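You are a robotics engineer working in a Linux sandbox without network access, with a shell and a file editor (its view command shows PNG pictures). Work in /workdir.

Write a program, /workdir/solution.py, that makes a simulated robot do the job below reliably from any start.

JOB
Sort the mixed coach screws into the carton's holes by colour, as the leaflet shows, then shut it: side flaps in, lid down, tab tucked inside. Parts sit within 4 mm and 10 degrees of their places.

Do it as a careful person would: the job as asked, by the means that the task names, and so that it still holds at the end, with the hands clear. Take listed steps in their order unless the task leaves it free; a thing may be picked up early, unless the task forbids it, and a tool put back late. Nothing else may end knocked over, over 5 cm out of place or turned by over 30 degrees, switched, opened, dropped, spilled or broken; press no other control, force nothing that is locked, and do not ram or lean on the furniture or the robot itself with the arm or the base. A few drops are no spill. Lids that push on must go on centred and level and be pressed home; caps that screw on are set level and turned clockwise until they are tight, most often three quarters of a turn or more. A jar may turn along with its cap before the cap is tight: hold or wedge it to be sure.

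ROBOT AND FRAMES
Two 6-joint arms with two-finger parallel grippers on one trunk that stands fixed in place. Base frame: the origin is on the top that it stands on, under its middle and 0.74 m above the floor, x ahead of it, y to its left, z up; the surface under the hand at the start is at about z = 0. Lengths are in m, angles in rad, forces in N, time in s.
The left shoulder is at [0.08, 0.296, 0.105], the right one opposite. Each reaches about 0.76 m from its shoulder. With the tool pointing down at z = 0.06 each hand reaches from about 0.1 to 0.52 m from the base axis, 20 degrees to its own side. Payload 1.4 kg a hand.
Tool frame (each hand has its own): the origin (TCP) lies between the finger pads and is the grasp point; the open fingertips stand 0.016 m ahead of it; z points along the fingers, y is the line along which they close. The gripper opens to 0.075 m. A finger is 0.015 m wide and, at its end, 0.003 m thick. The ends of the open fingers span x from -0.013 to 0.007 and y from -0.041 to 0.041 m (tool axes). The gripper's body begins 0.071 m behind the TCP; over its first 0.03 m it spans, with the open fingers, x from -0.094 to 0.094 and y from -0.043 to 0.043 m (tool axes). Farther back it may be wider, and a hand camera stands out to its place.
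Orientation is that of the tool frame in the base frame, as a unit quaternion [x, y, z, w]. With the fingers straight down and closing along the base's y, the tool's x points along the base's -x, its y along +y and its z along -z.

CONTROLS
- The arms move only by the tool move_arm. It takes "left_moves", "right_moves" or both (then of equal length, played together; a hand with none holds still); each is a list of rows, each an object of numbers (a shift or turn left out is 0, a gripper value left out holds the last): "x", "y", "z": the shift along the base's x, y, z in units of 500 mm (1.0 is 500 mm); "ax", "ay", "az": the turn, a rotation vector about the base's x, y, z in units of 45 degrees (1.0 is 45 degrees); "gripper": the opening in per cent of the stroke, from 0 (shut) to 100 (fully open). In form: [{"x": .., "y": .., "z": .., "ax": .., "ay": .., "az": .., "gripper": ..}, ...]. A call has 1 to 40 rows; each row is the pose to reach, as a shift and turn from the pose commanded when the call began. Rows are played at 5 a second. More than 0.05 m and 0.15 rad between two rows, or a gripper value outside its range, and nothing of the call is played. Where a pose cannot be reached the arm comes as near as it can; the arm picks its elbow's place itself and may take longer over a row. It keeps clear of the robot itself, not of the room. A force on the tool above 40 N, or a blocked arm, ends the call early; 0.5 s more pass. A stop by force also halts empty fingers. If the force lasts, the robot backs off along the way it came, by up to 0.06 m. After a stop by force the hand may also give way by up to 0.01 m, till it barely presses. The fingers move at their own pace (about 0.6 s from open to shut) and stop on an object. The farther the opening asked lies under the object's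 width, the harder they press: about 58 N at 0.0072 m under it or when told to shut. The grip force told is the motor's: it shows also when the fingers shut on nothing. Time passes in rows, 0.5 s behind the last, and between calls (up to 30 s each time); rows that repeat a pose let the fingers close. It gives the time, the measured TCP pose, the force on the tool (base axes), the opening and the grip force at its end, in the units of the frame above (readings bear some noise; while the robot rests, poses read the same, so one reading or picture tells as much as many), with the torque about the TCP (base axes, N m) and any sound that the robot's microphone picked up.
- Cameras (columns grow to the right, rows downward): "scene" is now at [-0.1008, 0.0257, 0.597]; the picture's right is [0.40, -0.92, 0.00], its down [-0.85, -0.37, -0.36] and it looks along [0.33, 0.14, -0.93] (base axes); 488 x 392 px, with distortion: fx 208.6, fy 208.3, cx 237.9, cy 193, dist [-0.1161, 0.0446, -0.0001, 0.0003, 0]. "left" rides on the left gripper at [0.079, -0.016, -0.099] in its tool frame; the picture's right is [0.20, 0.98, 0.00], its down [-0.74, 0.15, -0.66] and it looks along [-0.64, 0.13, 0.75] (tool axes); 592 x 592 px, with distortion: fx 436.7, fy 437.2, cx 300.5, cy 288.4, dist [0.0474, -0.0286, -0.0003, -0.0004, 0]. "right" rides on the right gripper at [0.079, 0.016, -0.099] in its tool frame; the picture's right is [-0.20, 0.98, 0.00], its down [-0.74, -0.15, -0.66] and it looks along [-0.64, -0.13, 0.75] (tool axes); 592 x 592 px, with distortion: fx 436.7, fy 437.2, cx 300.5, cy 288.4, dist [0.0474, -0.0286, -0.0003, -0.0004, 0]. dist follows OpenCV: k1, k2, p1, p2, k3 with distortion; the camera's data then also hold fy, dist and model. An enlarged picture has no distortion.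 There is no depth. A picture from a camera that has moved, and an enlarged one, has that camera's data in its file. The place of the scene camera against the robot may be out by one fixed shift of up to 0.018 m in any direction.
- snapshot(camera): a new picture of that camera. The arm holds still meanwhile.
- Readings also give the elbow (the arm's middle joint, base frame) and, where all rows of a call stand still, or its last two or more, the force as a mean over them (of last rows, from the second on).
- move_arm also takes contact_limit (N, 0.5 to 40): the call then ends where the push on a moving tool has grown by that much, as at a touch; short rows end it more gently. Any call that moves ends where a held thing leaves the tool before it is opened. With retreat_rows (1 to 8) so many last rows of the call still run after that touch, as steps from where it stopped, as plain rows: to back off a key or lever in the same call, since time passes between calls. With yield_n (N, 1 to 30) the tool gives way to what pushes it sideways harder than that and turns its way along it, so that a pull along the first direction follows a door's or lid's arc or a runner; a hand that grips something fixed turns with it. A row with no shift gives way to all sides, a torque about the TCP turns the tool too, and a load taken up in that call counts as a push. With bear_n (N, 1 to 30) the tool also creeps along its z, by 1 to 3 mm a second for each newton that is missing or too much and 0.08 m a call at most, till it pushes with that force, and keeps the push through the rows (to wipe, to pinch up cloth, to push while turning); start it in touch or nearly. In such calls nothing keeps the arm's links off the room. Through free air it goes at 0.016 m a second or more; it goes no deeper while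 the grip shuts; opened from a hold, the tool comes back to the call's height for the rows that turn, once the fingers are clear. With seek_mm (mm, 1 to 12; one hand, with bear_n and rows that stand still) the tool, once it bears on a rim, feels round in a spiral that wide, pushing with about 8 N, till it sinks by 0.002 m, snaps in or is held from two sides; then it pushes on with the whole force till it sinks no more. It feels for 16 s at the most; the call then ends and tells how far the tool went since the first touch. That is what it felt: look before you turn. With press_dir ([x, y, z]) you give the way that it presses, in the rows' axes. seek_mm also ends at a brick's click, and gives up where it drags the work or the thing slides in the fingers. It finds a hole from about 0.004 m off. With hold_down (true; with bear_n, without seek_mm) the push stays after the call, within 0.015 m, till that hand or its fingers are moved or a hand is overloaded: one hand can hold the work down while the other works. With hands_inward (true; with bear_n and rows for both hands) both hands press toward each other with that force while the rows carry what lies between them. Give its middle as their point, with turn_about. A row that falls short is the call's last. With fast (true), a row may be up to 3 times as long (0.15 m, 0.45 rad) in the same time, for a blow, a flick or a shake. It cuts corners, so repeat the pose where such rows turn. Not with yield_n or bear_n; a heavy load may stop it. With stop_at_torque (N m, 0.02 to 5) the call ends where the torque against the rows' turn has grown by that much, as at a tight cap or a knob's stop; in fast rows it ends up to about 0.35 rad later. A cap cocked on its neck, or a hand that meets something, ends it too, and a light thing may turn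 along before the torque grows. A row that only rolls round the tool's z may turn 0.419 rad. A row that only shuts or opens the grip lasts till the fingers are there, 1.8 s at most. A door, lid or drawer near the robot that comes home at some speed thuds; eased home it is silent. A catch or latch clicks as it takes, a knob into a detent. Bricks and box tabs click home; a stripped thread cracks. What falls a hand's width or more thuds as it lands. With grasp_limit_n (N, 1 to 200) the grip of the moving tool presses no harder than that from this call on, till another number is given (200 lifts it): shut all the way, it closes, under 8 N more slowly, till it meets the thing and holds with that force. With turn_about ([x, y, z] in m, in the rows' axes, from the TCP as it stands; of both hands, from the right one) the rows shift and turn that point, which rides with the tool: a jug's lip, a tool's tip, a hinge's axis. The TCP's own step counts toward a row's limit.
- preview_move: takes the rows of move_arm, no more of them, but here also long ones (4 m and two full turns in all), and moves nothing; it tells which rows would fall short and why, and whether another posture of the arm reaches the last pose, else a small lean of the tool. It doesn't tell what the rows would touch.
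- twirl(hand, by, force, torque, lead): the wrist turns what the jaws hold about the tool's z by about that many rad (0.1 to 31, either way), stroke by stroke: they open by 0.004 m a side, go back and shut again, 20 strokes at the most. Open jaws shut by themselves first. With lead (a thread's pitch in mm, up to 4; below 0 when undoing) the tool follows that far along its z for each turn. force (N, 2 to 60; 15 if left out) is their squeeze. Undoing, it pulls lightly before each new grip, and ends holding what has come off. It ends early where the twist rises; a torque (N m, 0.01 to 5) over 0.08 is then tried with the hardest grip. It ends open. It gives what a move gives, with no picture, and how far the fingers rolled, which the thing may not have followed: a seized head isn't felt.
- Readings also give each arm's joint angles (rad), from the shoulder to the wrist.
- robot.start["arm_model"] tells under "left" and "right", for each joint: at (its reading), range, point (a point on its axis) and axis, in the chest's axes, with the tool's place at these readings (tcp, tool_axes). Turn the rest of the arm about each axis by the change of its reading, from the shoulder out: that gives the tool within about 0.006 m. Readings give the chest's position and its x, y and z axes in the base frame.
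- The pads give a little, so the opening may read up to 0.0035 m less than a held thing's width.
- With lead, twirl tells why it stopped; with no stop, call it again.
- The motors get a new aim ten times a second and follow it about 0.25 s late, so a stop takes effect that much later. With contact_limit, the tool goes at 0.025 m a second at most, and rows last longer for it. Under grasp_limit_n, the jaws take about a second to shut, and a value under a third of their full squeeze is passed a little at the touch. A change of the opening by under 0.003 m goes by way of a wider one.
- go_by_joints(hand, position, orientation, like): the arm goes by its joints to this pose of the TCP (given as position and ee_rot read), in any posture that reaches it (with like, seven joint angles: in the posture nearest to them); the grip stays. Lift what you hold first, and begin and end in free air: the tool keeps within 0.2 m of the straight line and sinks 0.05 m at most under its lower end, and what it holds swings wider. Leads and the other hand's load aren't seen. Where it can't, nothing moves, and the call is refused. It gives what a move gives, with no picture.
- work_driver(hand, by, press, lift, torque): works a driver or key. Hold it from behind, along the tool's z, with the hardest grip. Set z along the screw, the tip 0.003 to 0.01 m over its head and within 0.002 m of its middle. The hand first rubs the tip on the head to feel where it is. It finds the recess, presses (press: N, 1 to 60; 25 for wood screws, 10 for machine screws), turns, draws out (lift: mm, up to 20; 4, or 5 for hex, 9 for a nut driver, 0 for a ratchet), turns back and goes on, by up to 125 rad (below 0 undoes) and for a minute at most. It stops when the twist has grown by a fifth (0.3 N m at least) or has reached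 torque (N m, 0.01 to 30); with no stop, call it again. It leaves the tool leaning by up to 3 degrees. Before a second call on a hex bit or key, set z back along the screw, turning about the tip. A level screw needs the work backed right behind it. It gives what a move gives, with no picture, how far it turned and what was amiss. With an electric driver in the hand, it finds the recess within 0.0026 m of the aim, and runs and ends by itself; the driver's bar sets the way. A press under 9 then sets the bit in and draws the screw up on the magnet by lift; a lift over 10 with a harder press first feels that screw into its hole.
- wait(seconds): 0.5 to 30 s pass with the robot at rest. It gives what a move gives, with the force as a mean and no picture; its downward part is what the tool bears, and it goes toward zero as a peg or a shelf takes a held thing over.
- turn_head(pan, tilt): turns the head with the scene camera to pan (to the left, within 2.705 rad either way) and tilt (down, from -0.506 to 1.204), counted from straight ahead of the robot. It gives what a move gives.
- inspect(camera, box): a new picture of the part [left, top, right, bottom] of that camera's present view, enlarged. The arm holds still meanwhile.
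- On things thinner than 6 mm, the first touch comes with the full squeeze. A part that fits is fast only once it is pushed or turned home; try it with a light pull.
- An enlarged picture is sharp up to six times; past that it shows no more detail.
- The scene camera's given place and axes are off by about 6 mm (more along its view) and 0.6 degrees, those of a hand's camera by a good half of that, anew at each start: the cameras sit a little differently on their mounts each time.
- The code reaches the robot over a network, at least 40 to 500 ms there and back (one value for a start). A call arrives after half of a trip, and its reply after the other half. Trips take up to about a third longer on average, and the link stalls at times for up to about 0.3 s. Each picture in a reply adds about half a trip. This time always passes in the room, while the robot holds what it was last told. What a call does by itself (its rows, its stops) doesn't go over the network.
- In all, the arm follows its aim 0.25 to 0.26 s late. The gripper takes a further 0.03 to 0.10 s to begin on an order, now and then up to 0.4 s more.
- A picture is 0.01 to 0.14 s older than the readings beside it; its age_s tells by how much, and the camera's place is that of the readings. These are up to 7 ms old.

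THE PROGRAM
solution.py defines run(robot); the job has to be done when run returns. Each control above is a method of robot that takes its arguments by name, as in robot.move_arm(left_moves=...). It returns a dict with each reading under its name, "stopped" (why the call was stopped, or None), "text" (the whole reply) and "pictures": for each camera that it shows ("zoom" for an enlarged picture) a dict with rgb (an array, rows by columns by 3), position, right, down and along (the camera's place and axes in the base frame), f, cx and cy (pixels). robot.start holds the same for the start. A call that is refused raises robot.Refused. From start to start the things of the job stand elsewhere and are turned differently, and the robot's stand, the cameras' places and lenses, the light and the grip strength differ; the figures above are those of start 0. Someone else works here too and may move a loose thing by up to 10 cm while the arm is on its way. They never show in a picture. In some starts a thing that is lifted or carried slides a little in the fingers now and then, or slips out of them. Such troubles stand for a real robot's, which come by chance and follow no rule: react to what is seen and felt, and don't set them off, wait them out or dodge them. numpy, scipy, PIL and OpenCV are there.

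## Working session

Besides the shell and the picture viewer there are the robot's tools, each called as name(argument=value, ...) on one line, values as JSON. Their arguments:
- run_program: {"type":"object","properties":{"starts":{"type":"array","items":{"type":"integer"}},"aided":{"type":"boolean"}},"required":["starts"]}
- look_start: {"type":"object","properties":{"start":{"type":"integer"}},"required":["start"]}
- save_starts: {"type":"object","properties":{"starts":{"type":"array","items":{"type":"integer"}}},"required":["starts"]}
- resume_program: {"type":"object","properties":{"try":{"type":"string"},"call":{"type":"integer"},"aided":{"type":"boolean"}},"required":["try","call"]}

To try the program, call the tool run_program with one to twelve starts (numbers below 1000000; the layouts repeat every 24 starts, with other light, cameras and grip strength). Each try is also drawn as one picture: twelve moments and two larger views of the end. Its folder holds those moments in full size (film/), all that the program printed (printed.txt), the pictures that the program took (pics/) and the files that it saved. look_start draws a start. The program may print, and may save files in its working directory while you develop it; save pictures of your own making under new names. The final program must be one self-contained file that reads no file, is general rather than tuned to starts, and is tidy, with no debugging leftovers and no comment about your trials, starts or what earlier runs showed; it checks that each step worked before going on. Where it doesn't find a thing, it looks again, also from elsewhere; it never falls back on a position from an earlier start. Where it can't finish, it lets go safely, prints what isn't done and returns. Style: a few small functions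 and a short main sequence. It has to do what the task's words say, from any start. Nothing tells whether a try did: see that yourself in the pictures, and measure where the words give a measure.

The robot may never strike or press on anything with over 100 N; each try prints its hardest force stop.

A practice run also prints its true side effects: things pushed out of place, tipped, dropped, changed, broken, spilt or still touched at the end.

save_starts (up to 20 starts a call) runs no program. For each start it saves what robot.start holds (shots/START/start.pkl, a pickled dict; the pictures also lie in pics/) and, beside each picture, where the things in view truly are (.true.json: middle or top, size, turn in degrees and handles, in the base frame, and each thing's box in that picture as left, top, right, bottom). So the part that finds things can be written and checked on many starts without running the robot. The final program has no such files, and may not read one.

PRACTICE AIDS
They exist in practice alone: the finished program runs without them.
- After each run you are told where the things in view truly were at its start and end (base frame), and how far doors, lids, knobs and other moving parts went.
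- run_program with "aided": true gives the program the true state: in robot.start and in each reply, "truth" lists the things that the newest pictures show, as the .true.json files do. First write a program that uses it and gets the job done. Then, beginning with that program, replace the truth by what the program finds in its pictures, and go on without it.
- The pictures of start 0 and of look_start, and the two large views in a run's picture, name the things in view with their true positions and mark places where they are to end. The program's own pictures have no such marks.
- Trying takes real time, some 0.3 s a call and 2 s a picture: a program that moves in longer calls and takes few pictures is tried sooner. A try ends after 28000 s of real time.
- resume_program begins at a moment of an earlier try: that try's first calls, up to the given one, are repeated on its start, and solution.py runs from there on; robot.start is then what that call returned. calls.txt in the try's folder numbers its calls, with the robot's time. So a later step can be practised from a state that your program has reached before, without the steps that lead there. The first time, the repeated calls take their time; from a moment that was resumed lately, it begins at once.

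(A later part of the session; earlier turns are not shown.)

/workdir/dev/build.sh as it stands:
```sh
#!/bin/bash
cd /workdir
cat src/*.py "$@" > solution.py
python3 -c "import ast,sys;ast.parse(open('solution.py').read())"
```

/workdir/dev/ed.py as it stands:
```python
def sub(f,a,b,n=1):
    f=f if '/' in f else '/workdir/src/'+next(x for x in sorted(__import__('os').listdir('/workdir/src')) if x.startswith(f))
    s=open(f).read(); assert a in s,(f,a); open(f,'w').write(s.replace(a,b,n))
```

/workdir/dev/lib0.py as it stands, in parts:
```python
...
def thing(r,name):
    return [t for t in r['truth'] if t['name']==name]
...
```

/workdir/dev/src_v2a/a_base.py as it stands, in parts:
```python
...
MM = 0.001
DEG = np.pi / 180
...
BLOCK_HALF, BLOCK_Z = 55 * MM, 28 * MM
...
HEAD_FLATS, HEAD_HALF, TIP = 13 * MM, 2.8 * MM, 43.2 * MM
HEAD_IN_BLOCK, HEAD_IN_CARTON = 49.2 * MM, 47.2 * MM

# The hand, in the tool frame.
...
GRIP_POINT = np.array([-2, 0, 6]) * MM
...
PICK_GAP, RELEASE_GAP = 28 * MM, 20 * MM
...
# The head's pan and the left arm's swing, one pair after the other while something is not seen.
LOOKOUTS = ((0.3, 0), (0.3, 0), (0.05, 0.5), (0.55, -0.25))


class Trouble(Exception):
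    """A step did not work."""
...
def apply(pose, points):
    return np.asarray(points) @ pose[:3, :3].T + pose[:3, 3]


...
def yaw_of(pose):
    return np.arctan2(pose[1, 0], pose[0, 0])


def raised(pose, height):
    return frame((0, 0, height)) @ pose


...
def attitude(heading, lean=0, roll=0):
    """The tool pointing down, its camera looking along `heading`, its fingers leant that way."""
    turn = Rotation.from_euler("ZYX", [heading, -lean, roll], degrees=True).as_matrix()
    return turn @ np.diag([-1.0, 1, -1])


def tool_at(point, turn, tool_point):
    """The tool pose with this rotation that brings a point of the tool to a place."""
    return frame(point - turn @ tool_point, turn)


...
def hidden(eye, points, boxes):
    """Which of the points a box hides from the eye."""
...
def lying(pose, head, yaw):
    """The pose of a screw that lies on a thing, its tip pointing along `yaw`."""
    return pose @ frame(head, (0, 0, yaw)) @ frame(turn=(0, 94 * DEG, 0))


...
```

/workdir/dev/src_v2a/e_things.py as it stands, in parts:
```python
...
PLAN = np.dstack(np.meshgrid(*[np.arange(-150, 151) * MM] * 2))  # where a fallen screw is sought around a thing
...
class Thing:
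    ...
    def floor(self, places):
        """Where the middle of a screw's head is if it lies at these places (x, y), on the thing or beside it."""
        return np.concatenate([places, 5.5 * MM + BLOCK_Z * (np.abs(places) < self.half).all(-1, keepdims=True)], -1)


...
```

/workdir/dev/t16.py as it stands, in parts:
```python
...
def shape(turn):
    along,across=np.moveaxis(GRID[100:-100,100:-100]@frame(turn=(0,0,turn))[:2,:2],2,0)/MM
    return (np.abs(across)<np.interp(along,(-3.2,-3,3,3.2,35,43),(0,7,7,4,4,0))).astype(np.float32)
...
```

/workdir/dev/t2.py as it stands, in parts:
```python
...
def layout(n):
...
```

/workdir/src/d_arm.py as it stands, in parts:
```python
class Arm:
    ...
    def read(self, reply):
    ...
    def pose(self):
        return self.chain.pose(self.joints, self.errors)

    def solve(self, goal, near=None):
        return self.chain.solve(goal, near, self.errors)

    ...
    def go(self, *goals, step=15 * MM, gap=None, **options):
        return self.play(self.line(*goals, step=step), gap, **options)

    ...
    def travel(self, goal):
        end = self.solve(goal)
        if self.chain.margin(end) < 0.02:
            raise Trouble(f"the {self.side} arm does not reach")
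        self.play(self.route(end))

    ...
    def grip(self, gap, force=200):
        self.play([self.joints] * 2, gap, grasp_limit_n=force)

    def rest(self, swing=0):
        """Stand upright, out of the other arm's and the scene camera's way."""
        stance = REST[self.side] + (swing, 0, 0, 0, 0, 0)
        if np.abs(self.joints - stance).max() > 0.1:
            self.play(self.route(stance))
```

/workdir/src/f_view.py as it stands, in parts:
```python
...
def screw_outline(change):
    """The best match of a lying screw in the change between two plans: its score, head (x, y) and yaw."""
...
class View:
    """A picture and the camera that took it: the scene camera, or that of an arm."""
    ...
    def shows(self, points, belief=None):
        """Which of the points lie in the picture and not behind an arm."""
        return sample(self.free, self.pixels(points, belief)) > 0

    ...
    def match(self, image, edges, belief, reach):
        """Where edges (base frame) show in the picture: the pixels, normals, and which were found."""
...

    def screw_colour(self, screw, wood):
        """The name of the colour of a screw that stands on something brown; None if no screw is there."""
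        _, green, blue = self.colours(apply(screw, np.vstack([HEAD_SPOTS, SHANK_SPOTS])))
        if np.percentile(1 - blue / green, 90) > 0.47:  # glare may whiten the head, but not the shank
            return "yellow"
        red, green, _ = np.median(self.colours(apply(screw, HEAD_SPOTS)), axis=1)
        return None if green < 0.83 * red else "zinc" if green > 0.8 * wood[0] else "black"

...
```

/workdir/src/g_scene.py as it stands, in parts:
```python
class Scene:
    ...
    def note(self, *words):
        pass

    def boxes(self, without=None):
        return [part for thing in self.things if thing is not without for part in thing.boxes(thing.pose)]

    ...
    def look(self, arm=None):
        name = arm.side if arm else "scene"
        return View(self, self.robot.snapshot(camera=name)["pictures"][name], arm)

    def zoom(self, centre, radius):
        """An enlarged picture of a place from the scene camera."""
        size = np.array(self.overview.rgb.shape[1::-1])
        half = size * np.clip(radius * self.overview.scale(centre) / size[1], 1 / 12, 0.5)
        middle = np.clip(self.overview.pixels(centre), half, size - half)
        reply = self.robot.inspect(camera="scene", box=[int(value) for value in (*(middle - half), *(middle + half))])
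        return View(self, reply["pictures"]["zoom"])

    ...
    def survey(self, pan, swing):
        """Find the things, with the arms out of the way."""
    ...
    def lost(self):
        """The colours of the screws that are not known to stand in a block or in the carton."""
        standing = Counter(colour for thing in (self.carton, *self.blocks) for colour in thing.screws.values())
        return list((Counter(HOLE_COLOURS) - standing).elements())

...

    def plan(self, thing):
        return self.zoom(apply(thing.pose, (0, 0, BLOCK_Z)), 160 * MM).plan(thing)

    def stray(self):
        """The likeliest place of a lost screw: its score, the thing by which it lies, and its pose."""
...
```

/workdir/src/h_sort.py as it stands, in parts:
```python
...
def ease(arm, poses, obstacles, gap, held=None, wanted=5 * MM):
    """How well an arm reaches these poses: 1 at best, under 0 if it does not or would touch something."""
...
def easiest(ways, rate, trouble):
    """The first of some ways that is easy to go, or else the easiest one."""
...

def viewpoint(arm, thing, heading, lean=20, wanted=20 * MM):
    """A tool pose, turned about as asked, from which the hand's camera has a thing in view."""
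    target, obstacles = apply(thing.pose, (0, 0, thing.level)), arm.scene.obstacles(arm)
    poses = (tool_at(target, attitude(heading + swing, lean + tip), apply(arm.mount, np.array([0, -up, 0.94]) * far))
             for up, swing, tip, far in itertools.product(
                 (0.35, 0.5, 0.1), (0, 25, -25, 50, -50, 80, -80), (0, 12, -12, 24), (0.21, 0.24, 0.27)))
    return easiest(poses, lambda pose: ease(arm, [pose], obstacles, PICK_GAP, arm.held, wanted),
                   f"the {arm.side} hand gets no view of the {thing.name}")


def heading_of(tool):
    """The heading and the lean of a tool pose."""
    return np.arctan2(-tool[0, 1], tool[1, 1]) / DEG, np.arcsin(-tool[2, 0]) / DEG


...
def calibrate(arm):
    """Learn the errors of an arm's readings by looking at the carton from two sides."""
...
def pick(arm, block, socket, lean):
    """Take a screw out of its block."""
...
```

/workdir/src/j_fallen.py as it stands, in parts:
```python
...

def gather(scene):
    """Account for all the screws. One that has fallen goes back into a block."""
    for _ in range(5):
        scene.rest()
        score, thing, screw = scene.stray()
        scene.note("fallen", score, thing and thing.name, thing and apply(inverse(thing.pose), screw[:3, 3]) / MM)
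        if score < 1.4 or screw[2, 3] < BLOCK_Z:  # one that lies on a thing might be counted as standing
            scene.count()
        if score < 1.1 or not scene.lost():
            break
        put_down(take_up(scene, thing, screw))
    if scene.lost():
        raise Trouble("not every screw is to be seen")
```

```bash
cd /workdir; cat > dev/t26.py <<'E'
# coverage of the table by the scene camera and by scouting views
exec(open('dev/t2.py').read().split("if __name__")[0])
from PIL import Image
J=json.load(open('runs/054_start105/pics/010_scene.json'));J['rgb']=np.zeros((392,488,3));print({k:v for k,v in J.items() if k!='rgb'})
def handview(s,arm,pose):
    q=arm.solve(pose);old=arm.joints;arm.joints=q;arm.gap=PICK_GAP
    pic=dict(s.robot.start['pictures'][arm.side]);cam=arm.chain.pose(q)@arm.mount
    pic.update(position=cam[:3,3],right=cam[:3,0],down=cam[:3,1],along=cam[:3,2]);v=View(s,pic,arm);arm.joints=old;return v
def vp(arm,target,heading,lean,fars=(0.27,0.24,0.21),wanted=20*MM):
    obstacles=arm.scene.obstacles(arm)
    poses=(tool_at(target, attitude(heading + swing, lean + tip), apply(arm.mount, np.array([0, -up, 0.94]) * far))
             for up, swing, tip, far in itertools.product((0.35, 0.5, 0.1), (0, 25, -25, 50, -50, 80, -80), (0, 12, -12, 24), fars))
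    return easiest(poses, lambda pose: ease(arm, [pose], obstacles, PICK_GAP, arm.held, wanted),'no')
def lengthwise(arm):return yaw_of(arm.scene.carton.pose) / DEG + (0 if arm.side == "left" else 180)
G=np.dstack(np.meshgrid(np.arange(.0,.55,.003),np.arange(-.35,.55,.003),[.0055]));P=G.reshape(-1,3)
def sees(s,v):return (v.shows(P)&~hidden(v.pose()[:3,3],P,s.boxes())).reshape(G.shape[:2])
if __name__=='__main__':
  ims=[]
  for n in map(int,sys.argv[1:]):
    s=layout(n)
    if len(s.blocks)<2 or s.leaflet not in s.things:print(n,'incomplete');continue
    sc=sees(s,View(s,J));hand=np.zeros_like(sc);info=[]
    for arm,way in zip(s.arms.values(),(-1,1)):
        for x,y in ((130,0),(110,120)):
            try:
                p=vp(arm,apply(s.carton.pose,(way*x*MM,y*MM,0)),lengthwise(arm),0,(0.21,0.24,0.27));hand|=sees(s,handview(s,arm,p))
                info.append('%d/%d'%((heading_of(p)[0]-lengthwise(arm)+180)%360-180,heading_of(p)[1]))
            except Trouble:info.append('X')
    print(n,info)
    im=np.zeros((*sc.shape,3),np.uint8);im[sc]=(90,90,90);im[hand&~sc]=(0,200,0);im[hand&sc]=(110,140,110);im[~hand&~sc]=(200,0,0)
    top=hidden(np.array([0,0,-100.]),P+(0,0,.2),s.boxes()).reshape(sc.shape);im[top]=im[top]//2+np.array((0,0,127),np.uint8)
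    ims.append(np.rot90(im,1)[:,::-1])
  w=5;ims+=[ims[0]*0]*(-len(ims)%w)
  Image.fromarray(np.vstack([np.hstack(ims[i:i+w]) for i in range(0,len(ims),w)])).save('/tmp/a.png')
E
python3 dev/t26.py $(seq 0 23)
```

```text
{'position': [-0.0853, 0.0232, 0.6075], 'right': [0.2961, -0.9552, 0.0], 'down': [-0.8293, -0.257, -0.4962], 'along': [0.474, 0.1469, -0.8682], 'f': 241.0, 'cx': 237.9, 'cy': 193.0, 'fy': 240.7, 'dist': [-0.1161, 0.0446, -0.0001, 0.0003, 0], 'model': 'radial', 'age_s': 0.053}
0 ['80/0', '0/11', '0/12', '0/24']
1 ['0/0', '0/12', '0/0', '0/12']
2 ['50/0', '0/11', '0/12', '0/24']
3 ['50/0', '0/11', '0/12', '0/12']
4 ['25/12', '0/12', '0/11', '0/11']
5 ['0/0', '0/12', '0/0', '0/12']
6 ['0/0', '50/0', '0/12', '0/12']
7 ['0/12', '0/12', '0/12', '0/12']
8 ['0/0', '0/12', '0/0', '0/12']
9 ['25/11', '0/12', '0/12', '0/12']
10 ['25/12', '0/24', '0/12', '0/12']
11 ['0/12', '0/12', '0/0', '0/12']
12 ['0/12', '0/12', '0/0', '0/12']
13 ['0/12', '0/12', '0/11', '0/11']
14 ['25/0', '0/24', '0/0', '0/12']
15 ['80/0', '0/12', '0/12', '0/24']
16 ['0/12', '25/24', '0/11', '0/11']
17 ['0/12', '0/12', '0/0', '0/12']
18 ['25/12', '50/12', '0/12', '0/12']
19 ['25/12', '0/12', '0/0', '0/12']
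20 ['25/0', '0/12', '0/12', '0/12']
21 ['25/12', '0/12', '0/0', '0/12']
22 ['0/12', '0/12', '0/0', '0/12']
23 ['0/12', '0/12', '0/0', '0/11']
```

View /tmp/a.png

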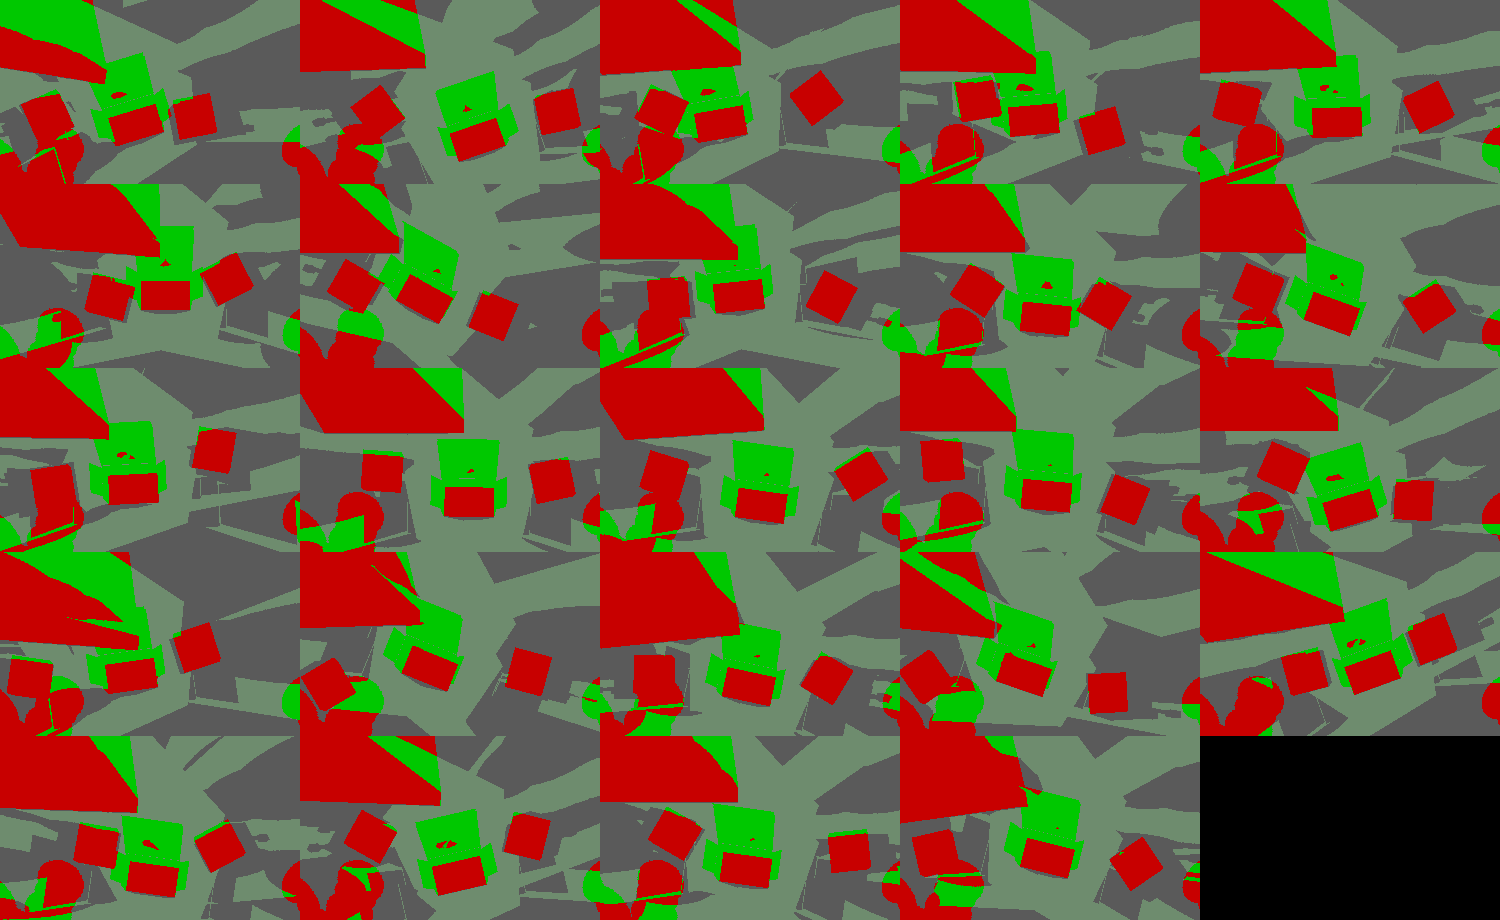

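```bash
cd /workdir; cp -r src dev/src_v3; python3 - <<'E'
exec(open('/workdir/dev/ed.py').read())
sub('f','''    def plan(self, thing):
        """The colours on and around a thing, as seen from above in its frame; nan where they are hidden."""
        points = apply(thing.pose, thing.floor(PLAN))
''','''    def plan(self, points):
        """The colours at a grid of points, as if seen from above; nan where they are hidden."""
''')
sub('f','''    def screw_colour(self, screw, wood):''','''    def litter(self, centre):
        """The best match of a screw that lies on the bare table around a place: its score and pose."""
        plan = self.plan(np.dstack([PLAN + centre[:2], np.full(PLAN.shape[:2], LYING_Z)]))
        filled = np.where(np.isnan(plan), np.nanmedian(plan, axis=(1, 2), keepdims=True), plan)
        table = [cv2.medianBlur(np.uint8(45 * channel), 35) / 45 for channel in filled]
        score, head, yaw = screw_outline(plan - table)
        return score, lying(np.eye(4), (*(head + centre[:2]), LYING_Z), yaw)

    def screw_colour(self, screw, wood):''')
sub('g','''160 * MM).plan(thing)''','''160 * MM).plan(apply(thing.pose, thing.floor(PLAN)))''')
sub('e','''[places, 5.5 * MM + BLOCK_Z''','''[places, LYING_Z + BLOCK_Z''')
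sub('a','''HEAD_IN_BLOCK, HEAD_IN_CARTON = 49.2 * MM, 47.2 * MM
''','''HEAD_IN_BLOCK, HEAD_IN_CARTON, LYING_Z = 49.2 * MM, 47.2 * MM, 5.5 * MM
''')
sub('a','''LOOKOUTS = ((0.3, 0), (0.3, 0), (0.05, 0.5), (0.55, -0.25))
''','''LOOKOUTS = ((0.3, 0), (0.3, 0), (0.05, 0.5), (0.55, -0.25))
# The places beside the carton's flaps and lid where each hand's camera looks for a fallen screw.
NOOKS = {side: np.array([(130 * way, 0, 0), (110 * way, 120, 0)]) * MM for side, way in (("left", -1), ("right", 1))}
''')
sub('h','''def viewpoint(arm, thing, heading, lean=20, wanted=20 * MM):
    """A tool pose, turned about as asked, from which the hand's camera has a thing in view."""
    target, obstacles = apply(thing.pose, (0, 0, thing.level)), arm.scene.obstacles(arm)
''','''def viewpoint(arm, thing, heading, lean=20, wanted=20 * MM, aside=(0, 0, 0)):
    """A tool pose, turned about as asked, from which the hand's camera sees a thing or a place beside it."""
    target, obstacles = apply(thing.pose, np.add((0, 0, thing.level), aside)), arm.scene.obstacles(arm)
''')
sub('j','''def gather(scene):''','''def table_views(scene):
    """Views of the table around the carton, each with its middle: the scene camera's, then the hands'."""
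    carton = scene.carton
    for nook in np.vstack(list(NOOKS.values())):
        yield scene.zoom(apply(carton.pose, nook), 160 * MM), apply(carton.pose, nook)
    for side, arm in scene.arms.items():
        scene.rest(but=arm)
        calibrate(arm)
        for nook in NOOKS[side]:
            with contextlib.suppress(Trouble):
                arm.travel(viewpoint(arm, carton, lengthwise(arm) + scene.swing / DEG, lean=0, aside=nook))
            yield scene.look(arm), apply(carton.pose, nook)


def gather(scene):''')
sub('j','''        if score < 1.1 or not scene.lost():
            break
''','''        if score < 1.1 and scene.lost() and scene.tidy:
            matches = (view.litter(middle) for view, middle in table_views(scene))
            thing, (score, screw) = scene.carton, next((match for match in matches if match[0] > 1.1), (0, None))
        if score < 1.1 or not scene.lost():
            break
''')
E
grep -n "5.5" src/*.py | cut -c1-150
cat > dev/x11.py <<'E'


# ======== practice hook: record all table views after a loss, then stop
def _lying(s): return ['%s%s t%s y%s' % (t['name'][0], (np.array(t['centre']) * 1000).round().astype(int), t.get('tilt'), t.get('yaw')) for t in s.robot.truth if t['name'].endswith('coach screw') and (t.get('tilt', 0) > 10 or t['centre'][2] > .032)]
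_tv = table_views
def table_views(scene):
    for view, middle in _tv(scene):
        score, screw = view.litter(middle)
        scene.note('litter', view.names[-1], middle[:2] / MM, score, apply(screw, (0, 0, .02)) / MM, *_lying(scene))
    raise SystemError('enough')
E
dev/build.sh dev/dbg.py dev/x11.py
```

```text
src/a_base.py:29:TUCK = ((-59, 13, 115), (-59, 13, 76), (-52, 16, 75.5), (-46, 19, 75), (-37.5, 21, 75), (-37.5, 21, 68),
src/a_base.py:37:HEAD_IN_BLOCK, HEAD_IN_CARTON, LYING_Z = 49.2 * MM, 47.2 * MM, 5.5 * MM
src/a_base.py:178:        edge = np.interp(back, (0, 22, 55, 61, 71), (-5.5, -24, -54, -64, -95))
src/j_fallen.py:85:    arm.go(close @ frame((0, 0, 5.5 * MM)), step=2.5 * MM)
```

run_program(starts=[105,109,112], aided=true)

```text
start 105: the program ran to its end; ended at 559 s after 283 calls; force stops 0; side effects: none; picture: runs/055_start105/film.png
truly, at the start (base frame, m): coach screw carton middle [0.16, 0.153, 0.028], turned -110.0 degrees; yellow coach screw middle [0.215, 0.398, 0.029], turned -112.0 degrees; yellow coach screw middle [0.242, 0.332, 0.029], turned -112.0 degrees; yellow coach screw middle [0.169, -0.171, 0.029], turned -57.0 degrees; yellow coach screw middle [0.183, -0.102, 0.029], turned -57.0 degrees; black coach screw middle [0.195, 0.352, 0.029], turned -112.0 degrees; black coach screw middle [0.211, -0.144, 0.029], turned -57.0 degrees; zinc coach screw middle [0.261, 0.379, 0.029], turned -112.0 degrees; zinc coach screw middle [0.141, -0.129, 0.029], turned -57.0 degrees; left coach screw carton flap middle [0.19, 0.234, 0.069], turned to 132.0 degrees (shut 0.0, open 200.0); screw block middle [0.228, 0.365, 0.014], turned -112.0 degrees; leaflet middle [0.434, 0.436, 0.133], turned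 -91.0 degrees; coach screw carton tab middle [0.251, 0.12, 0.132], turned to 36.0 degrees (shut 5.0, open 100.0); coach screw carton lid middle [0.228, 0.128, 0.092], turned to 128.0 degrees (shut 0.0, open 200.0); right coach screw carton flap middle [0.13, 0.071, 0.068], turned to 138.0 degrees (shut 0.0, open 200.0); screw block middle [0.176, -0.136, 0.014], turned -57.0 degrees
truly, at the end (base frame, m): coach screw carton middle [0.168, 0.152, 0.028], turned -110.0 degrees; yellow coach screw middle [0.205, 0.193, 0.027], turned -171.0 degrees; yellow coach screw middle [0.167, 0.206, 0.027], turned -109.0 degrees; yellow coach screw middle [0.155, 0.174, 0.027], turned 10.0 degrees; yellow coach screw middle [0.193, 0.161, 0.027], turned 9.0 degrees; black coach screw middle [0.181, 0.128, 0.027], turned -111.0 degrees; black coach screw middle [0.144, 0.142, 0.027], turned 10.0 degrees; zinc coach screw middle [0.169, 0.096, 0.027], turned -171.0 degrees; zinc coach screw middle [0.132, 0.11, 0.027], turned 10.0 degrees; leaflet middle [0.434, 0.436, 0.133], turned -91.0 degrees; screw block middle [0.228, 0.365, 0.014], turned -112.0 degrees; left coach screw carton flap middle [0.188, 0.206, 0.057], turned to 1.5 degrees (shut 0.0, open 200.0); coach screw carton lid middle [0.17, 0.151, 0.059], turned to 0.0 degrees (shut 0.0, open 200.0); screw block middle [0.176, -0.136, 0.014], turned -57.0 degrees; coach screw carton tab middle [0.129, 0.166, 0.052], turned to 5.8 degrees (shut 5.0, open 100.0)
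truly, parts that move: left coach screw carton flap turns from 0 (shut) to 200 (open) degrees: 132 at the start, -0 to 132.1 on the way, 1.5 at the end; coach screw carton tab turns from 5 (shut) to 100 (open) degrees: 36 at the start, -2.1 to 62.3 on the way, 5.8 at the end; coach screw carton lid turns from 0 (shut) to 200 (open) degrees: 128 at the start, 0 to 130.3 on the way, 0 at the end; right coach screw carton flap turns from 0 (shut) to 200 (open) degrees: 138 at the start, -0 to 138.1 on the way, 1.5 at the end
Looking things over again: the lid is not home.
The screws are sorted and the carton is shut.

start 109: the program ran to its end; ended at 565 s after 263 calls; force stops 0; side effects: none; picture: runs/055_start109/film.png
truly, at the start (base frame, m): coach screw carton middle [0.167, 0.109, 0.028], turned -95.0 degrees; yellow coach screw middle [0.292, 0.389, 0.029], turned -85.0 degrees; yellow coach screw middle [0.116, -0.137, 0.029], turned -112.0 degrees; yellow coach screw middle [0.181, -0.109, 0.029], turned -112.0 degrees; black coach screw middle [0.242, 0.384, 0.029], turned -85.0 degrees; black coach screw middle [0.162, -0.156, 0.029], turned -112.0 degrees; zinc coach screw middle [0.288, 0.438, 0.029], turned -85.0 degrees; zinc coach screw middle [0.135, -0.091, 0.029], turned -112.0 degrees; screw block middle [0.265, 0.411, 0.014], turned -85.0 degrees; left coach screw carton flap middle [0.174, 0.195, 0.069], turned to 132.0 degrees (shut 0.0, open 200.0); leaflet middle [0.45, 0.407, 0.133], turned -90.0 degrees; coach screw carton tab middle [0.263, 0.101, 0.132], turned to 36.0 degrees (shut 5.0, open 100.0); coach screw carton lid middle [0.239, 0.103, 0.092], turned to 128.0 degrees (shut 0.0, open 200.0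); right coach screw carton flap middle [0.161, 0.022, 0.068], turned to 138.0 degrees (shut 0.0, open 200.0); screw block middle [0.149, -0.123, 0.014], turned -112.0 degrees
truly, at the end (base frame, m): coach screw carton middle [0.171, 0.111, 0.028], turned -94.0 degrees; yellow coach screw middle [0.155, 0.163, 0.027], turned 146.0 degrees; yellow coach screw middle [0.195, 0.161, 0.027], turned -94.0 degrees; yellow coach screw middle [0.153, 0.128, 0.027], turned 145.0 degrees; yellow coach screw middle [0.193, 0.127, 0.027], turned -34.0 degrees; black coach screw middle [0.15, 0.095, 0.027], turned -155.0 degrees; black coach screw middle [0.191, 0.092, 0.027], turned -34.0 degrees; zinc coach screw middle [0.188, 0.058, 0.027], turned -154.0 degrees; zinc coach screw middle [0.148, 0.061, 0.027], turned 146.0 degrees; leaflet middle [0.45, 0.407, 0.133], turned -90.0 degrees; screw block middle [0.264, 0.411, 0.014], turned -85.0 degrees; left coach screw carton flap middle [0.175, 0.169, 0.057], turned to 1.5 degrees (shut 0.0, open 200.0); coach screw carton lid middle [0.173, 0.111, 0.059], turned to 0.0 degrees (shut 0.0, open 200.0); screw block middle [0.148, -0.123, 0.014], turned -112.0 degrees; coach screw carton tab middle [0.13, 0.113, 0.052], turned to 5.8 degrees (shut 5.0, open 100.0)
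truly, parts that move: left coach screw carton flap turns from 0 (shut) to 200 (open) degrees: 132 at the start, -0 to 132.1 on the way, 1.5 at the end; coach screw carton tab turns from 5 (shut) to 100 (open) degrees: 36 at the start, -13.7 to 36 on the way, 5.8 at the end; coach screw carton lid turns from 0 (shut) to 200 (open) degrees: 128 at the start, -0 to 129.6 on the way, 0 at the end; right coach screw carton flap turns from 0 (shut) to 200 (open) degrees: 138 at the start, -0 to 138.1 on the way, 1.5 at the end
The screws are sorted and the carton is shut.

start 112: the program ran to its end; ended at 531 s after 259 calls; force stops 0; side effects: none; picture: runs/055_start112/film.png
truly, at the start (base frame, m): coach screw carton middle [0.2, 0.159, 0.028], turned -112.0 degrees; yellow coach screw middle [0.113, 0.461, 0.029], turned -59.0 degrees; yellow coach screw middle [0.181, 0.444, 0.029], turned -59.0 degrees; yellow coach screw middle [0.154, -0.15, 0.029], turned -105.0 degrees; yellow coach screw middle [0.215, -0.114, 0.029], turned -105.0 degrees; black coach screw middle [0.202, -0.162, 0.029], turned -105.0 degrees; zinc coach screw middle [0.156, 0.487, 0.029], turned -59.0 degrees; zinc coach screw middle [0.167, -0.101, 0.029], turned -105.0 degrees; screw block middle [0.147, 0.452, 0.014], turned -59.0 degrees; screw block middle [0.184, -0.132, 0.014], turned -105.0 degrees; leaflet middle [0.415, 0.398, 0.133], turned -88.0 degrees; left coach screw carton flap middle [0.232, 0.239, 0.069], turned to 132.0 degrees (shut 0.0, open 200.0); coach screw carton tab middle [0.289, 0.123, 0.132], turned to 36.0 degrees (shut 5.0, open 100.0); right coach screw carton flap middle [0.167, 0.078, 0.068], turned to 138.0 degrees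 (shut 0.0, open 200.0); coach screw carton lid middle [0.267, 0.132, 0.092], turned to 128.0 degrees (shut 0.0, open 200.0)
truly, at the end (base frame, m): coach screw carton middle [0.202, 0.16, 0.028], turned -111.0 degrees; yellow coach screw middle [0.239, 0.2, 0.027], turned -170.0 degrees; yellow coach screw middle [0.201, 0.214, 0.027], turned -111.0 degrees; yellow coach screw middle [0.19, 0.183, 0.027], turned 10.0 degrees; yellow coach screw middle [0.227, 0.169, 0.027], turned 9.0 degrees; black coach screw middle [0.177, 0.15, 0.027], turned -172.0 degrees; black coach screw middle [0.214, 0.136, 0.027], turned 9.0 degrees; zinc coach screw middle [0.203, 0.104, 0.027], turned -111.0 degrees; zinc coach screw middle [0.165, 0.119, 0.027], turned 9.0 degrees; leaflet middle [0.415, 0.398, 0.133], turned -88.0 degrees; left coach screw carton flap middle [0.222, 0.214, 0.057], turned to 1.5 degrees (shut 0.0, open 200.0); coach screw carton lid middle [0.204, 0.159, 0.059], turned to 0.0 degrees (shut 0.0, open 200.0); screw block middle [0.147, 0.452, 0.014], turned -59.0 degrees; coach screw carton tab middle [0.163, 0.174, 0.052], turned to 5.8 degrees (shut 5.0, open 100.0); screw block middle [0.184, -0.132, 0.014], turned -105.0 degrees; right coach screw carton flap middle [0.181, 0.105, 0.057], turned to 1.5 degrees (shut 0.0, open 200.0)
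truly, parts that move: left coach screw carton flap turns from 0 (shut) to 200 (open) degrees: 132 at the start, -0 to 132.1 on the way, 1.5 at the end; coach screw carton tab turns from 5 (shut) to 100 (open) degrees: 36 at the start, -2.8 to 36 on the way, 5.8 at the end; right coach screw carton flap turns from 0 (shut) to 200 (open) degrees: 138 at the start, -0 to 138.1 on the way, 1.5 at the end; coach screw carton lid turns from 0 (shut) to 200 (open) degrees: 128 at the start, -0 to 129.7 on the way, 0 at the end
The screws are sorted and the carton is shut.
```

```bash
cd /workdir; cat > dev/x12.py <<'E'


# ======== practice hook: let screws go beside or behind the carton
_place, RNG, DROPS = place, [], [0]
def let_go(arm):
    s = arm.scene
    if not RNG: RNG.append(np.random.default_rng(int(abs(s.robot.start['left_ft_force'][0]) * 1000 + s.robot.start['left_position'][0] * 1e5 + SEED)))
    rng, way = RNG[0], -1 if arm.side == 'left' else 1
    for _ in range(400):
        spot = apply(s.carton.pose, np.array([way * rng.uniform(90, 170), rng.uniform(-30, 160), rng.uniform(50, 70)]) * MM)
        tool = tool_at(spot, attitude(lengthwise(arm) + rng.uniform(-90, 90), rng.uniform(0, 45)), GRIP_POINT)
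        if ease(arm, [tool, raised(tool, .04)], s.obstacles(arm), 20 * MM, arm.held, 10 * MM) > .8: break
    arm.travel(raised(tool, .04)); arm.go(tool); arm.held = None; arm.grip(25 * MM); arm.go(raised(tool, .04)); DROPS[0] += 1
    s.note('DROP at', spot / MM)
SEED = 0
E
cat > dev/x13.py <<'E'
def sort(scene):
    for arm in reversed(scene.arms.values()):
        scene.rest(but=arm); calibrate(arm)
        for colour in ('yellow', ('black', 'zinc')[int(scene.robot.start['left_position'][0] * 1e4 + len(arm.side)) % 2]):
            ch = plan(scene, colour, [arm])
            if ch[0]: pick(arm, ch[4], ch[5], ch[3]); let_go(arm)
    scene.survey(0.3, 0); list(table_views(scene))
E
dev/build.sh dev/dbg.py dev/x11.py dev/x12.py dev/x13.py
```

```text
(no output)
```

run_program(starts=[105,109,112,75,78], aided=true)

```text
start 105: the program ran to its end; ended at 239 s after 114 calls; force stops 0; side effects: none; picture: runs/056_start105/film.png
truly, at the start (base frame, m): coach screw carton middle [0.16, 0.153, 0.028], turned -110.0 degrees; yellow coach screw middle [0.215, 0.398, 0.029], turned -112.0 degrees; yellow coach screw middle [0.242, 0.332, 0.029], turned -112.0 degrees; yellow coach screw middle [0.169, -0.171, 0.029], turned -57.0 degrees; yellow coach screw middle [0.183, -0.102, 0.029], turned -57.0 degrees; black coach screw middle [0.195, 0.352, 0.029], turned -112.0 degrees; black coach screw middle [0.211, -0.144, 0.029], turned -57.0 degrees; zinc coach screw middle [0.261, 0.379, 0.029], turned -112.0 degrees; zinc coach screw middle [0.141, -0.129, 0.029], turned -57.0 degrees; left coach screw carton flap middle [0.19, 0.234, 0.069], turned to 132.0 degrees (shut 0.0, open 200.0); screw block middle [0.228, 0.365, 0.014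], turned -112.0 degrees; leaflet middle [0.434, 0.436, 0.133], turned -91.0 degrees; coach screw carton tab middle [0.251, 0.12, 0.132], turned to 36.0 degrees (shut 5.0, open 100.0); coach screw carton lid middle [0.228, 0.128, 0.092], turned to 128.0 degrees (shut 0.0, open 200.0); right coach screw carton flap middle [0.13, 0.071, 0.068], turned to 138.0 degrees (shut 0.0, open 200.0); screw block middle [0.176, -0.136, 0.014], turned -57.0 degrees
truly, at the end (base frame, m): coach screw carton middle [0.16, 0.153, 0.028], turned -110.0 degrees; yellow coach screw middle [0.299, 0.226, 0.005], turned 109.0 degrees; yellow coach screw middle [0.242, 0.332, 0.029], turned -112.0 degrees; yellow coach screw middle [0.168, -0.171, 0.029], turned -57.0 degrees; yellow coach screw middle [0.259, -0.004, 0.005], turned -61.0 degrees; black coach screw middle [0.304, 0.279, 0.005], turned -154.0 degrees; black coach screw middle [0.21, -0.144, 0.029], turned -57.0 degrees; zinc coach screw middle [0.261, 0.379, 0.029], turned -112.0 degrees; zinc coach screw middle [0.252, -0.056, 0.005], turned -39.0 degrees; coach screw carton tab middle [0.251, 0.12, 0.132], turned to 36.0 degrees (shut 5.0, open 100.0); right coach screw carton flap middle [0.13, 0.071, 0.068], turned to 138.0 degrees (shut 0.0, open 200.0); coach screw carton lid middle [0.228, 0.128, 0.092], turned to 128.0 degrees (shut 0.0, open 200.0); screw block middle [0.176, -0.137, 0.014], turned -57.0 degrees; left coach screw carton flap middle [0.19, 0.234, 0.069], turned to 132.0 degrees (shut 0.0, open 200.0); leaflet middle [0.434, 0.436, 0.133], turned -91.0 degrees; screw block middle [0.228, 0.365, 0.014], turned -112.0 degrees
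truly, parts that move: left coach screw carton flap turns from 0 (shut) to 200 (open) degrees: 132 at the start, 132 to 132 on the way, 132 at the end; coach screw carton tab turns from 5 (shut) to 100 (open) degrees: 36 at the start, 36 to 36 on the way, 36 at the end; coach screw carton lid turns from 0 (shut) to 200 (open) degrees: 128 at the start, 128 to 128 on the way, 128 at the end; right coach screw carton flap turns from 0 (shut) to 200 (open) degrees: 138 at the start, 138 to 138 on the way, 138 at the end
on.py", line 1539, in run
    sort(scene)
    ~~~~^^^^^^^
  File "solution.py", line 1656, in sort
    scene.survey(0.3, 0); list(table_views(scene))
                               ~~~~~~~~~~~^^^^^^^
  File "solution.py", line 1634, in table_views
    raise SystemError('enough')
SystemError: enough

start 109: the program ran to its end; ended at 271 s after 115 calls; force stops 0; side effects: none; picture: runs/056_start109/film.png
truly, at the start (base frame, m): coach screw carton middle [0.167, 0.109, 0.028], turned -95.0 degrees; yellow coach screw middle [0.292, 0.389, 0.029], turned -85.0 degrees; yellow coach screw middle [0.116, -0.137, 0.029], turned -112.0 degrees; yellow coach screw middle [0.181, -0.109, 0.029], turned -112.0 degrees; black coach screw middle [0.242, 0.384, 0.029], turned -85.0 degrees; black coach screw middle [0.162, -0.156, 0.029], turned -112.0 degrees; zinc coach screw middle [0.288, 0.438, 0.029], turned -85.0 degrees; zinc coach screw middle [0.135, -0.091, 0.029], turned -112.0 degrees; screw block middle [0.265, 0.411, 0.014], turned -85.0 degrees; left coach screw carton flap middle [0.174, 0.195, 0.069], turned to 132.0 degrees (shut 0.0, open 200.0); leaflet middle [0.45, 0.407, 0.133], turned -90.0 degrees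; coach screw carton tab middle [0.263, 0.101, 0.132], turned to 36.0 degrees (shut 5.0, open 100.0); coach screw carton lid middle [0.239, 0.103, 0.092], turned to 128.0 degrees (shut 0.0, open 200.0); right coach screw carton flap middle [0.161, 0.022, 0.068], turned to 138.0 degrees (shut 0.0, open 200.0); screw block middle [0.149, -0.123, 0.014], turned -112.0 degrees
truly, at the end (base frame, m): coach screw carton middle [0.167, 0.109, 0.028], turned -95.0 degrees; yellow coach screw middle [0.238, 0.434, 0.029], turned -85.0 degrees; yellow coach screw middle [0.33, 0.186, 0.005], turned -179.0 degrees; yellow coach screw middle [0.116, -0.137, 0.029], turned -112.0 degrees; yellow coach screw middle [0.294, -0.047, 0.005], turned 13.0 degrees; black coach screw middle [0.316, 0.267, 0.005], turned -130.0 degrees; black coach screw middle [0.162, -0.156, 0.029], turned -112.0 degrees; zinc coach screw middle [0.288, 0.438, 0.029], turned -85.0 degrees; zinc coach screw middle [0.251, -0.042, 0.005], turned -124.0 degrees; coach screw carton tab middle [0.263, 0.101, 0.132], turned to 36.0 degrees (shut 5.0, open 100.0); coach screw carton lid middle [0.239, 0.103, 0.092], turned to 128.0 degrees (shut 0.0, open 200.0); right coach screw carton flap middle [0.161, 0.022, 0.068], turned to 138.0 degrees (shut 0.0, open 200.0); screw block middle [0.149, -0.123, 0.014], turned -112.0 degrees; left coach screw carton flap middle [0.174, 0.195, 0.069], turned to 132.0 degrees (shut 0.0, open 200.0); leaflet middle [0.45, 0.407, 0.133], turned -90.0 degrees; screw block middle [0.265, 0.411, 0.014], turned -85.0 degrees
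truly, parts that move: left coach screw carton flap turns from 0 (shut) to 200 (open) degrees: 132 at the start, 132 to 132 on the way, 132 at the end; coach screw carton tab turns from 5 (shut) to 100 (open) degrees: 36 at the start, 36 to 36 on the way, 36 at the end; coach screw carton lid turns from 0 (shut) to 200 (open) degrees: 128 at the start, 128 to 128 on the way, 128 at the end; right coach screw carton flap turns from 0 (shut) to 200 (open) degrees: 138 at the start, 138 to 138 on the way, 138 at the end
on.py", line 1539, in run
    sort(scene)
    ~~~~^^^^^^^
  File "solution.py", line 1656, in sort
    scene.survey(0.3, 0); list(table_views(scene))
                               ~~~~~~~~~~~^^^^^^^
  File "solution.py", line 1634, in table_views
    raise SystemError('enough')
SystemError: enough

start 112: the program ran to its end; ended at 254 s after 112 calls; force stops 0; side effects: none; picture: runs/056_start112/film.png
truly, at the start (base frame, m): coach screw carton middle [0.2, 0.159, 0.028], turned -112.0 degrees; yellow coach screw middle [0.113, 0.461, 0.029], turned -59.0 degrees; yellow coach screw middle [0.181, 0.444, 0.029], turned -59.0 degrees; yellow coach screw middle [0.154, -0.15, 0.029], turned -105.0 degrees; yellow coach screw middle [0.215, -0.114, 0.029], turned -105.0 degrees; black coach screw middle [0.202, -0.162, 0.029], turned -105.0 degrees; zinc coach screw middle [0.156, 0.487, 0.029], turned -59.0 degrees; zinc coach screw middle [0.167, -0.101, 0.029], turned -105.0 degrees; screw block middle [0.147, 0.452, 0.014], turned -59.0 degrees; screw block middle [0.184, -0.132, 0.014], turned -105.0 degrees; leaflet middle [0.415, 0.398, 0.133], turned -88.0 degrees; left coach screw carton flap middle [0.232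, 0.239, 0.069], turned to 132.0 degrees (shut 0.0, open 200.0); coach screw carton tab middle [0.289, 0.123, 0.132], turned to 36.0 degrees (shut 5.0, open 100.0); right coach screw carton flap middle [0.167, 0.078, 0.068], turned to 138.0 degrees (shut 0.0, open 200.0); coach screw carton lid middle [0.267, 0.132, 0.092], turned to 128.0 degrees (shut 0.0, open 200.0)
truly, at the end (base frame, m): coach screw carton middle [0.2, 0.159, 0.028], turned -112.0 degrees; yellow coach screw middle [0.284, 0.299, 0.005], turned -58.0 degrees; yellow coach screw middle [0.181, 0.443, 0.029], turned -59.0 degrees; yellow coach screw middle [0.154, -0.15, 0.029], turned -105.0 degrees; yellow coach screw middle [0.244, -0.03, 0.005], turned 40.0 degrees; black coach screw middle [0.138, 0.418, 0.029], turned -59.0 degrees; black coach screw middle [0.132, 0.031, 0.005], turned -51.0 degrees; zinc coach screw middle [0.167, -0.101, 0.029], turned -105.0 degrees; coach screw carton tab middle [0.289, 0.123, 0.132], turned to 36.0 degrees (shut 5.0, open 100.0); coach screw carton lid middle [0.267, 0.132, 0.092], turned to 128.0 degrees (shut 0.0, open 200.0); right coach screw carton flap middle [0.167, 0.078, 0.068], turned to 138.0 degrees (shut 0.0, open 200.0); screw block middle [0.184, -0.132, 0.014], turned -105.0 degrees; left coach screw carton flap middle [0.232, 0.239, 0.069], turned to 132.0 degrees (shut 0.0, open 200.0); leaflet middle [0.415, 0.398, 0.133], turned -88.0 degrees; screw block middle [0.147, 0.452, 0.014], turned -59.0 degrees
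truly, parts that move: left coach screw carton flap turns from 0 (shut) to 200 (open) degrees: 132 at the start, 132 to 132 on the way, 132 at the end; coach screw carton tab turns from 5 (shut) to 100 (open) degrees: 36 at the start, 36 to 36 on the way, 36 at the end; right coach screw carton flap turns from 0 (shut) to 200 (open) degrees: 138 at the start, 138 to 138 on the way, 138 at the end; coach screw carton lid turns from 0 (shut) to 200 (open) degrees: 128 at the start, 128 to 128 on the way, 128 at the end
on.py", line 1539, in run
    sort(scene)
    ~~~~^^^^^^^
  File "solution.py", line 1656, in sort
    scene.survey(0.3, 0); list(table_views(scene))
                               ~~~~~~~~~~~^^^^^^^
  File "solution.py", line 1634, in table_views
    raise SystemError('enough')
SystemError: enough

start 75: the program ran to its end; ended at 263 s after 109 calls; force stops 0; side effects: none; picture: runs/056_start75/film.png
truly, at the start (base frame, m): coach screw carton middle [0.19, 0.147, 0.028], turned -85.0 degrees; yellow coach screw middle [0.217, 0.332, 0.029], turned -80.0 degrees; yellow coach screw middle [0.275, 0.292, 0.029], turned -80.0 degrees; yellow coach screw middle [0.135, -0.086, 0.029], turned -74.0 degrees; yellow coach screw middle [0.169, -0.024, 0.029], turned -74.0 degrees; black coach screw middle [0.226, 0.283, 0.029], turned -80.0 degrees; black coach screw middle [0.183, -0.072, 0.029], turned -74.0 degrees; zinc coach screw middle [0.267, 0.341, 0.029], turned -80.0 degrees; zinc coach screw middle [0.121, -0.038, 0.029], turned -74.0 degrees; screw block middle [0.246, 0.312, 0.014], turned -80.0 degrees; leaflet middle [0.424, 0.346, 0.133], turned -91.0 degrees; coach screw carton tab middle [0.286, 0.155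, 0.132], turned to 36.0 degrees (shut 5.0, open 100.0); left coach screw carton flap middle [0.183, 0.233, 0.069], turned to 132.0 degrees (shut 0.0, open 200.0); coach screw carton lid middle [0.262, 0.153, 0.092], turned to 128.0 degrees (shut 0.0, open 200.0); right coach screw carton flap middle [0.197, 0.06, 0.068], turned to 138.0 degrees (shut 0.0, open 200.0); screw block middle [0.152, -0.055, 0.014], turned -74.0 degrees
truly, at the end (base frame, m): coach screw carton middle [0.19, 0.147, 0.028], turned -85.0 degrees; yellow coach screw middle [0.217, 0.332, 0.029], turned -80.0 degrees; yellow coach screw middle [0.322, 0.336, 0.005], turned -173.0 degrees; yellow coach screw middle [0.238, 0.0, 0.005], turned -77.0 degrees; yellow coach screw middle [0.168, -0.025, 0.029], turned -74.0 degrees; black coach screw middle [0.226, 0.283, 0.029], turned -80.0 degrees; black coach screw middle [0.338, 0.018, 0.005], turned 165.0 degrees; zinc coach screw middle [0.315, 0.263, 0.005], turned -101.0 degrees; zinc coach screw middle [0.12, -0.039, 0.029], turned -74.0 degrees; coach screw carton tab middle [0.286, 0.155, 0.132], turned to 36.0 degrees (shut 5.0, open 100.0); coach screw carton lid middle [0.262, 0.153, 0.092], turned to 128.0 degrees (shut 0.0, open 200.0); right coach screw carton flap middle [0.197, 0.06, 0.068], turned to 138.0 degrees (shut 0.0, open 200.0); screw block middle [0.151, -0.056, 0.014], turned -74.0 degrees; left coach screw carton flap middle [0.183, 0.233, 0.069], turned to 132.0 degrees (shut 0.0, open 200.0); screw block middle [0.246, 0.312, 0.014], turned -80.0 degrees; leaflet middle [0.424, 0.346, 0.133], turned -91.0 degrees
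truly, parts that move: coach screw carton tab turns from 5 (shut) to 100 (open) degrees: 36 at the start, 36 to 36 on the way, 36 at the end; left coach screw carton flap turns from 0 (shut) to 200 (open) degrees: 132 at the start, 132 to 132 on the way, 132 at the end; coach screw carton lid turns from 0 (shut) to 200 (open) degrees: 128 at the start, 128 to 128 on the way, 128 at the end; right coach screw carton flap turns from 0 (shut) to 200 (open) degrees: 138 at the start, 138 to 138 on the way, 138 at the end
on.py", line 1539, in run
    sort(scene)
    ~~~~^^^^^^^
  File "solution.py", line 1656, in sort
    scene.survey(0.3, 0); list(table_views(scene))
                               ~~~~~~~~~~~^^^^^^^
  File "solution.py", line 1634, in table_views
    raise SystemError('enough')
SystemError: enough

start 78: the program ran to its end; ended at 233 s after 115 calls; force stops 0; side effects: none; picture: runs/056_start78/film.png
truly, at the start (base frame, m): coach screw carton middle [0.205, 0.175, 0.028], turned -119.0 degrees; yellow coach screw middle [0.245, 0.343, 0.029], turned -120.0 degrees; yellow coach screw middle [0.117, -0.045, 0.029], turned -112.0 degrees; yellow coach screw middle [0.182, -0.017, 0.029], turned -112.0 degrees; black coach screw middle [0.163, -0.064, 0.029], turned -112.0 degrees; zinc coach screw middle [0.27, 0.386, 0.029], turned -120.0 degrees; zinc coach screw middle [0.135, 0.001, 0.029], turned -112.0 degrees; left coach screw carton flap middle [0.246, 0.251, 0.069], turned to 132.0 degrees (shut 0.0, open 200.0); screw block middle [0.236, 0.377, 0.014], turned -120.0 degrees; coach screw carton lid middle [0.268, 0.14, 0.092], turned to 128.0 degrees (shut 0.0, open 200.0); coach screw carton tab middle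 [0.289, 0.129, 0.132], turned to 36.0 degrees (shut 5.0, open 100.0); leaflet middle [0.431, 0.458, 0.133], turned -90.0 degrees; right coach screw carton flap middle [0.162, 0.099, 0.068], turned to 138.0 degrees (shut 0.0, open 200.0); screw block middle [0.149, -0.031, 0.014], turned -112.0 degrees
truly, at the end (base frame, m): coach screw carton middle [0.205, 0.175, 0.028], turned -119.0 degrees; yellow coach screw middle [0.227, 0.411, 0.029], turned -120.0 degrees; yellow coach screw middle [0.231, 0.001, 0.005], turned -114.0 degrees; yellow coach screw middle [0.182, -0.017, 0.029], turned -112.0 degrees; black coach screw middle [0.201, 0.368, 0.029], turned -120.0 degrees; black coach screw middle [0.169, 0.033, 0.019], turned 162.0 degrees; zinc coach screw middle [0.326, 0.294, 0.005], turned 178.0 degrees; zinc coach screw middle [0.135, 0.001, 0.029], turned -112.0 degrees; coach screw carton tab middle [0.289, 0.129, 0.132], turned to 36.0 degrees (shut 5.0, open 100.0); coach screw carton lid middle [0.268, 0.14, 0.092], turned to 128.0 degrees (shut 0.0, open 200.0); right coach screw carton flap middle [0.162, 0.099, 0.068], turned to 138.0 degrees (shut 0.0, open 200.0); screw block middle [0.149, -0.031, 0.014], turned -112.0 degrees; left coach screw carton flap middle [0.246, 0.251, 0.069], turned to 132.0 degrees (shut 0.0, open 200.0); leaflet middle [0.431, 0.458, 0.133], turned -90.0 degrees; screw block middle [0.236, 0.377, 0.014], turned -120.0 degrees
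truly, parts that move: left coach screw carton flap turns from 0 (shut) to 200 (open) degrees: 132 at the start, 132 to 132 on the way, 132 at the end; coach screw carton lid turns from 0 (shut) to 200 (open) degrees: 128 at the start, 128 to 128 on the way, 128 at the end; coach screw carton tab turns from 5 (shut) to 100 (open) degrees: 36 at the start, 36 to 36 on the way, 36 at the end; right coach screw carton flap turns from 0 (shut) to 200 (open) degrees: 138 at the start, 138 to 138 on the way, 138 at the end
on.py", line 1539, in run
    sort(scene)
    ~~~~^^^^^^^
  File "solution.py", line 1656, in sort
    scene.survey(0.3, 0); list(table_views(scene))
                               ~~~~~~~~~~~^^^^^^^
  File "solution.py", line 1634, in table_views
    raise SystemError('enough')
SystemError: enough
```

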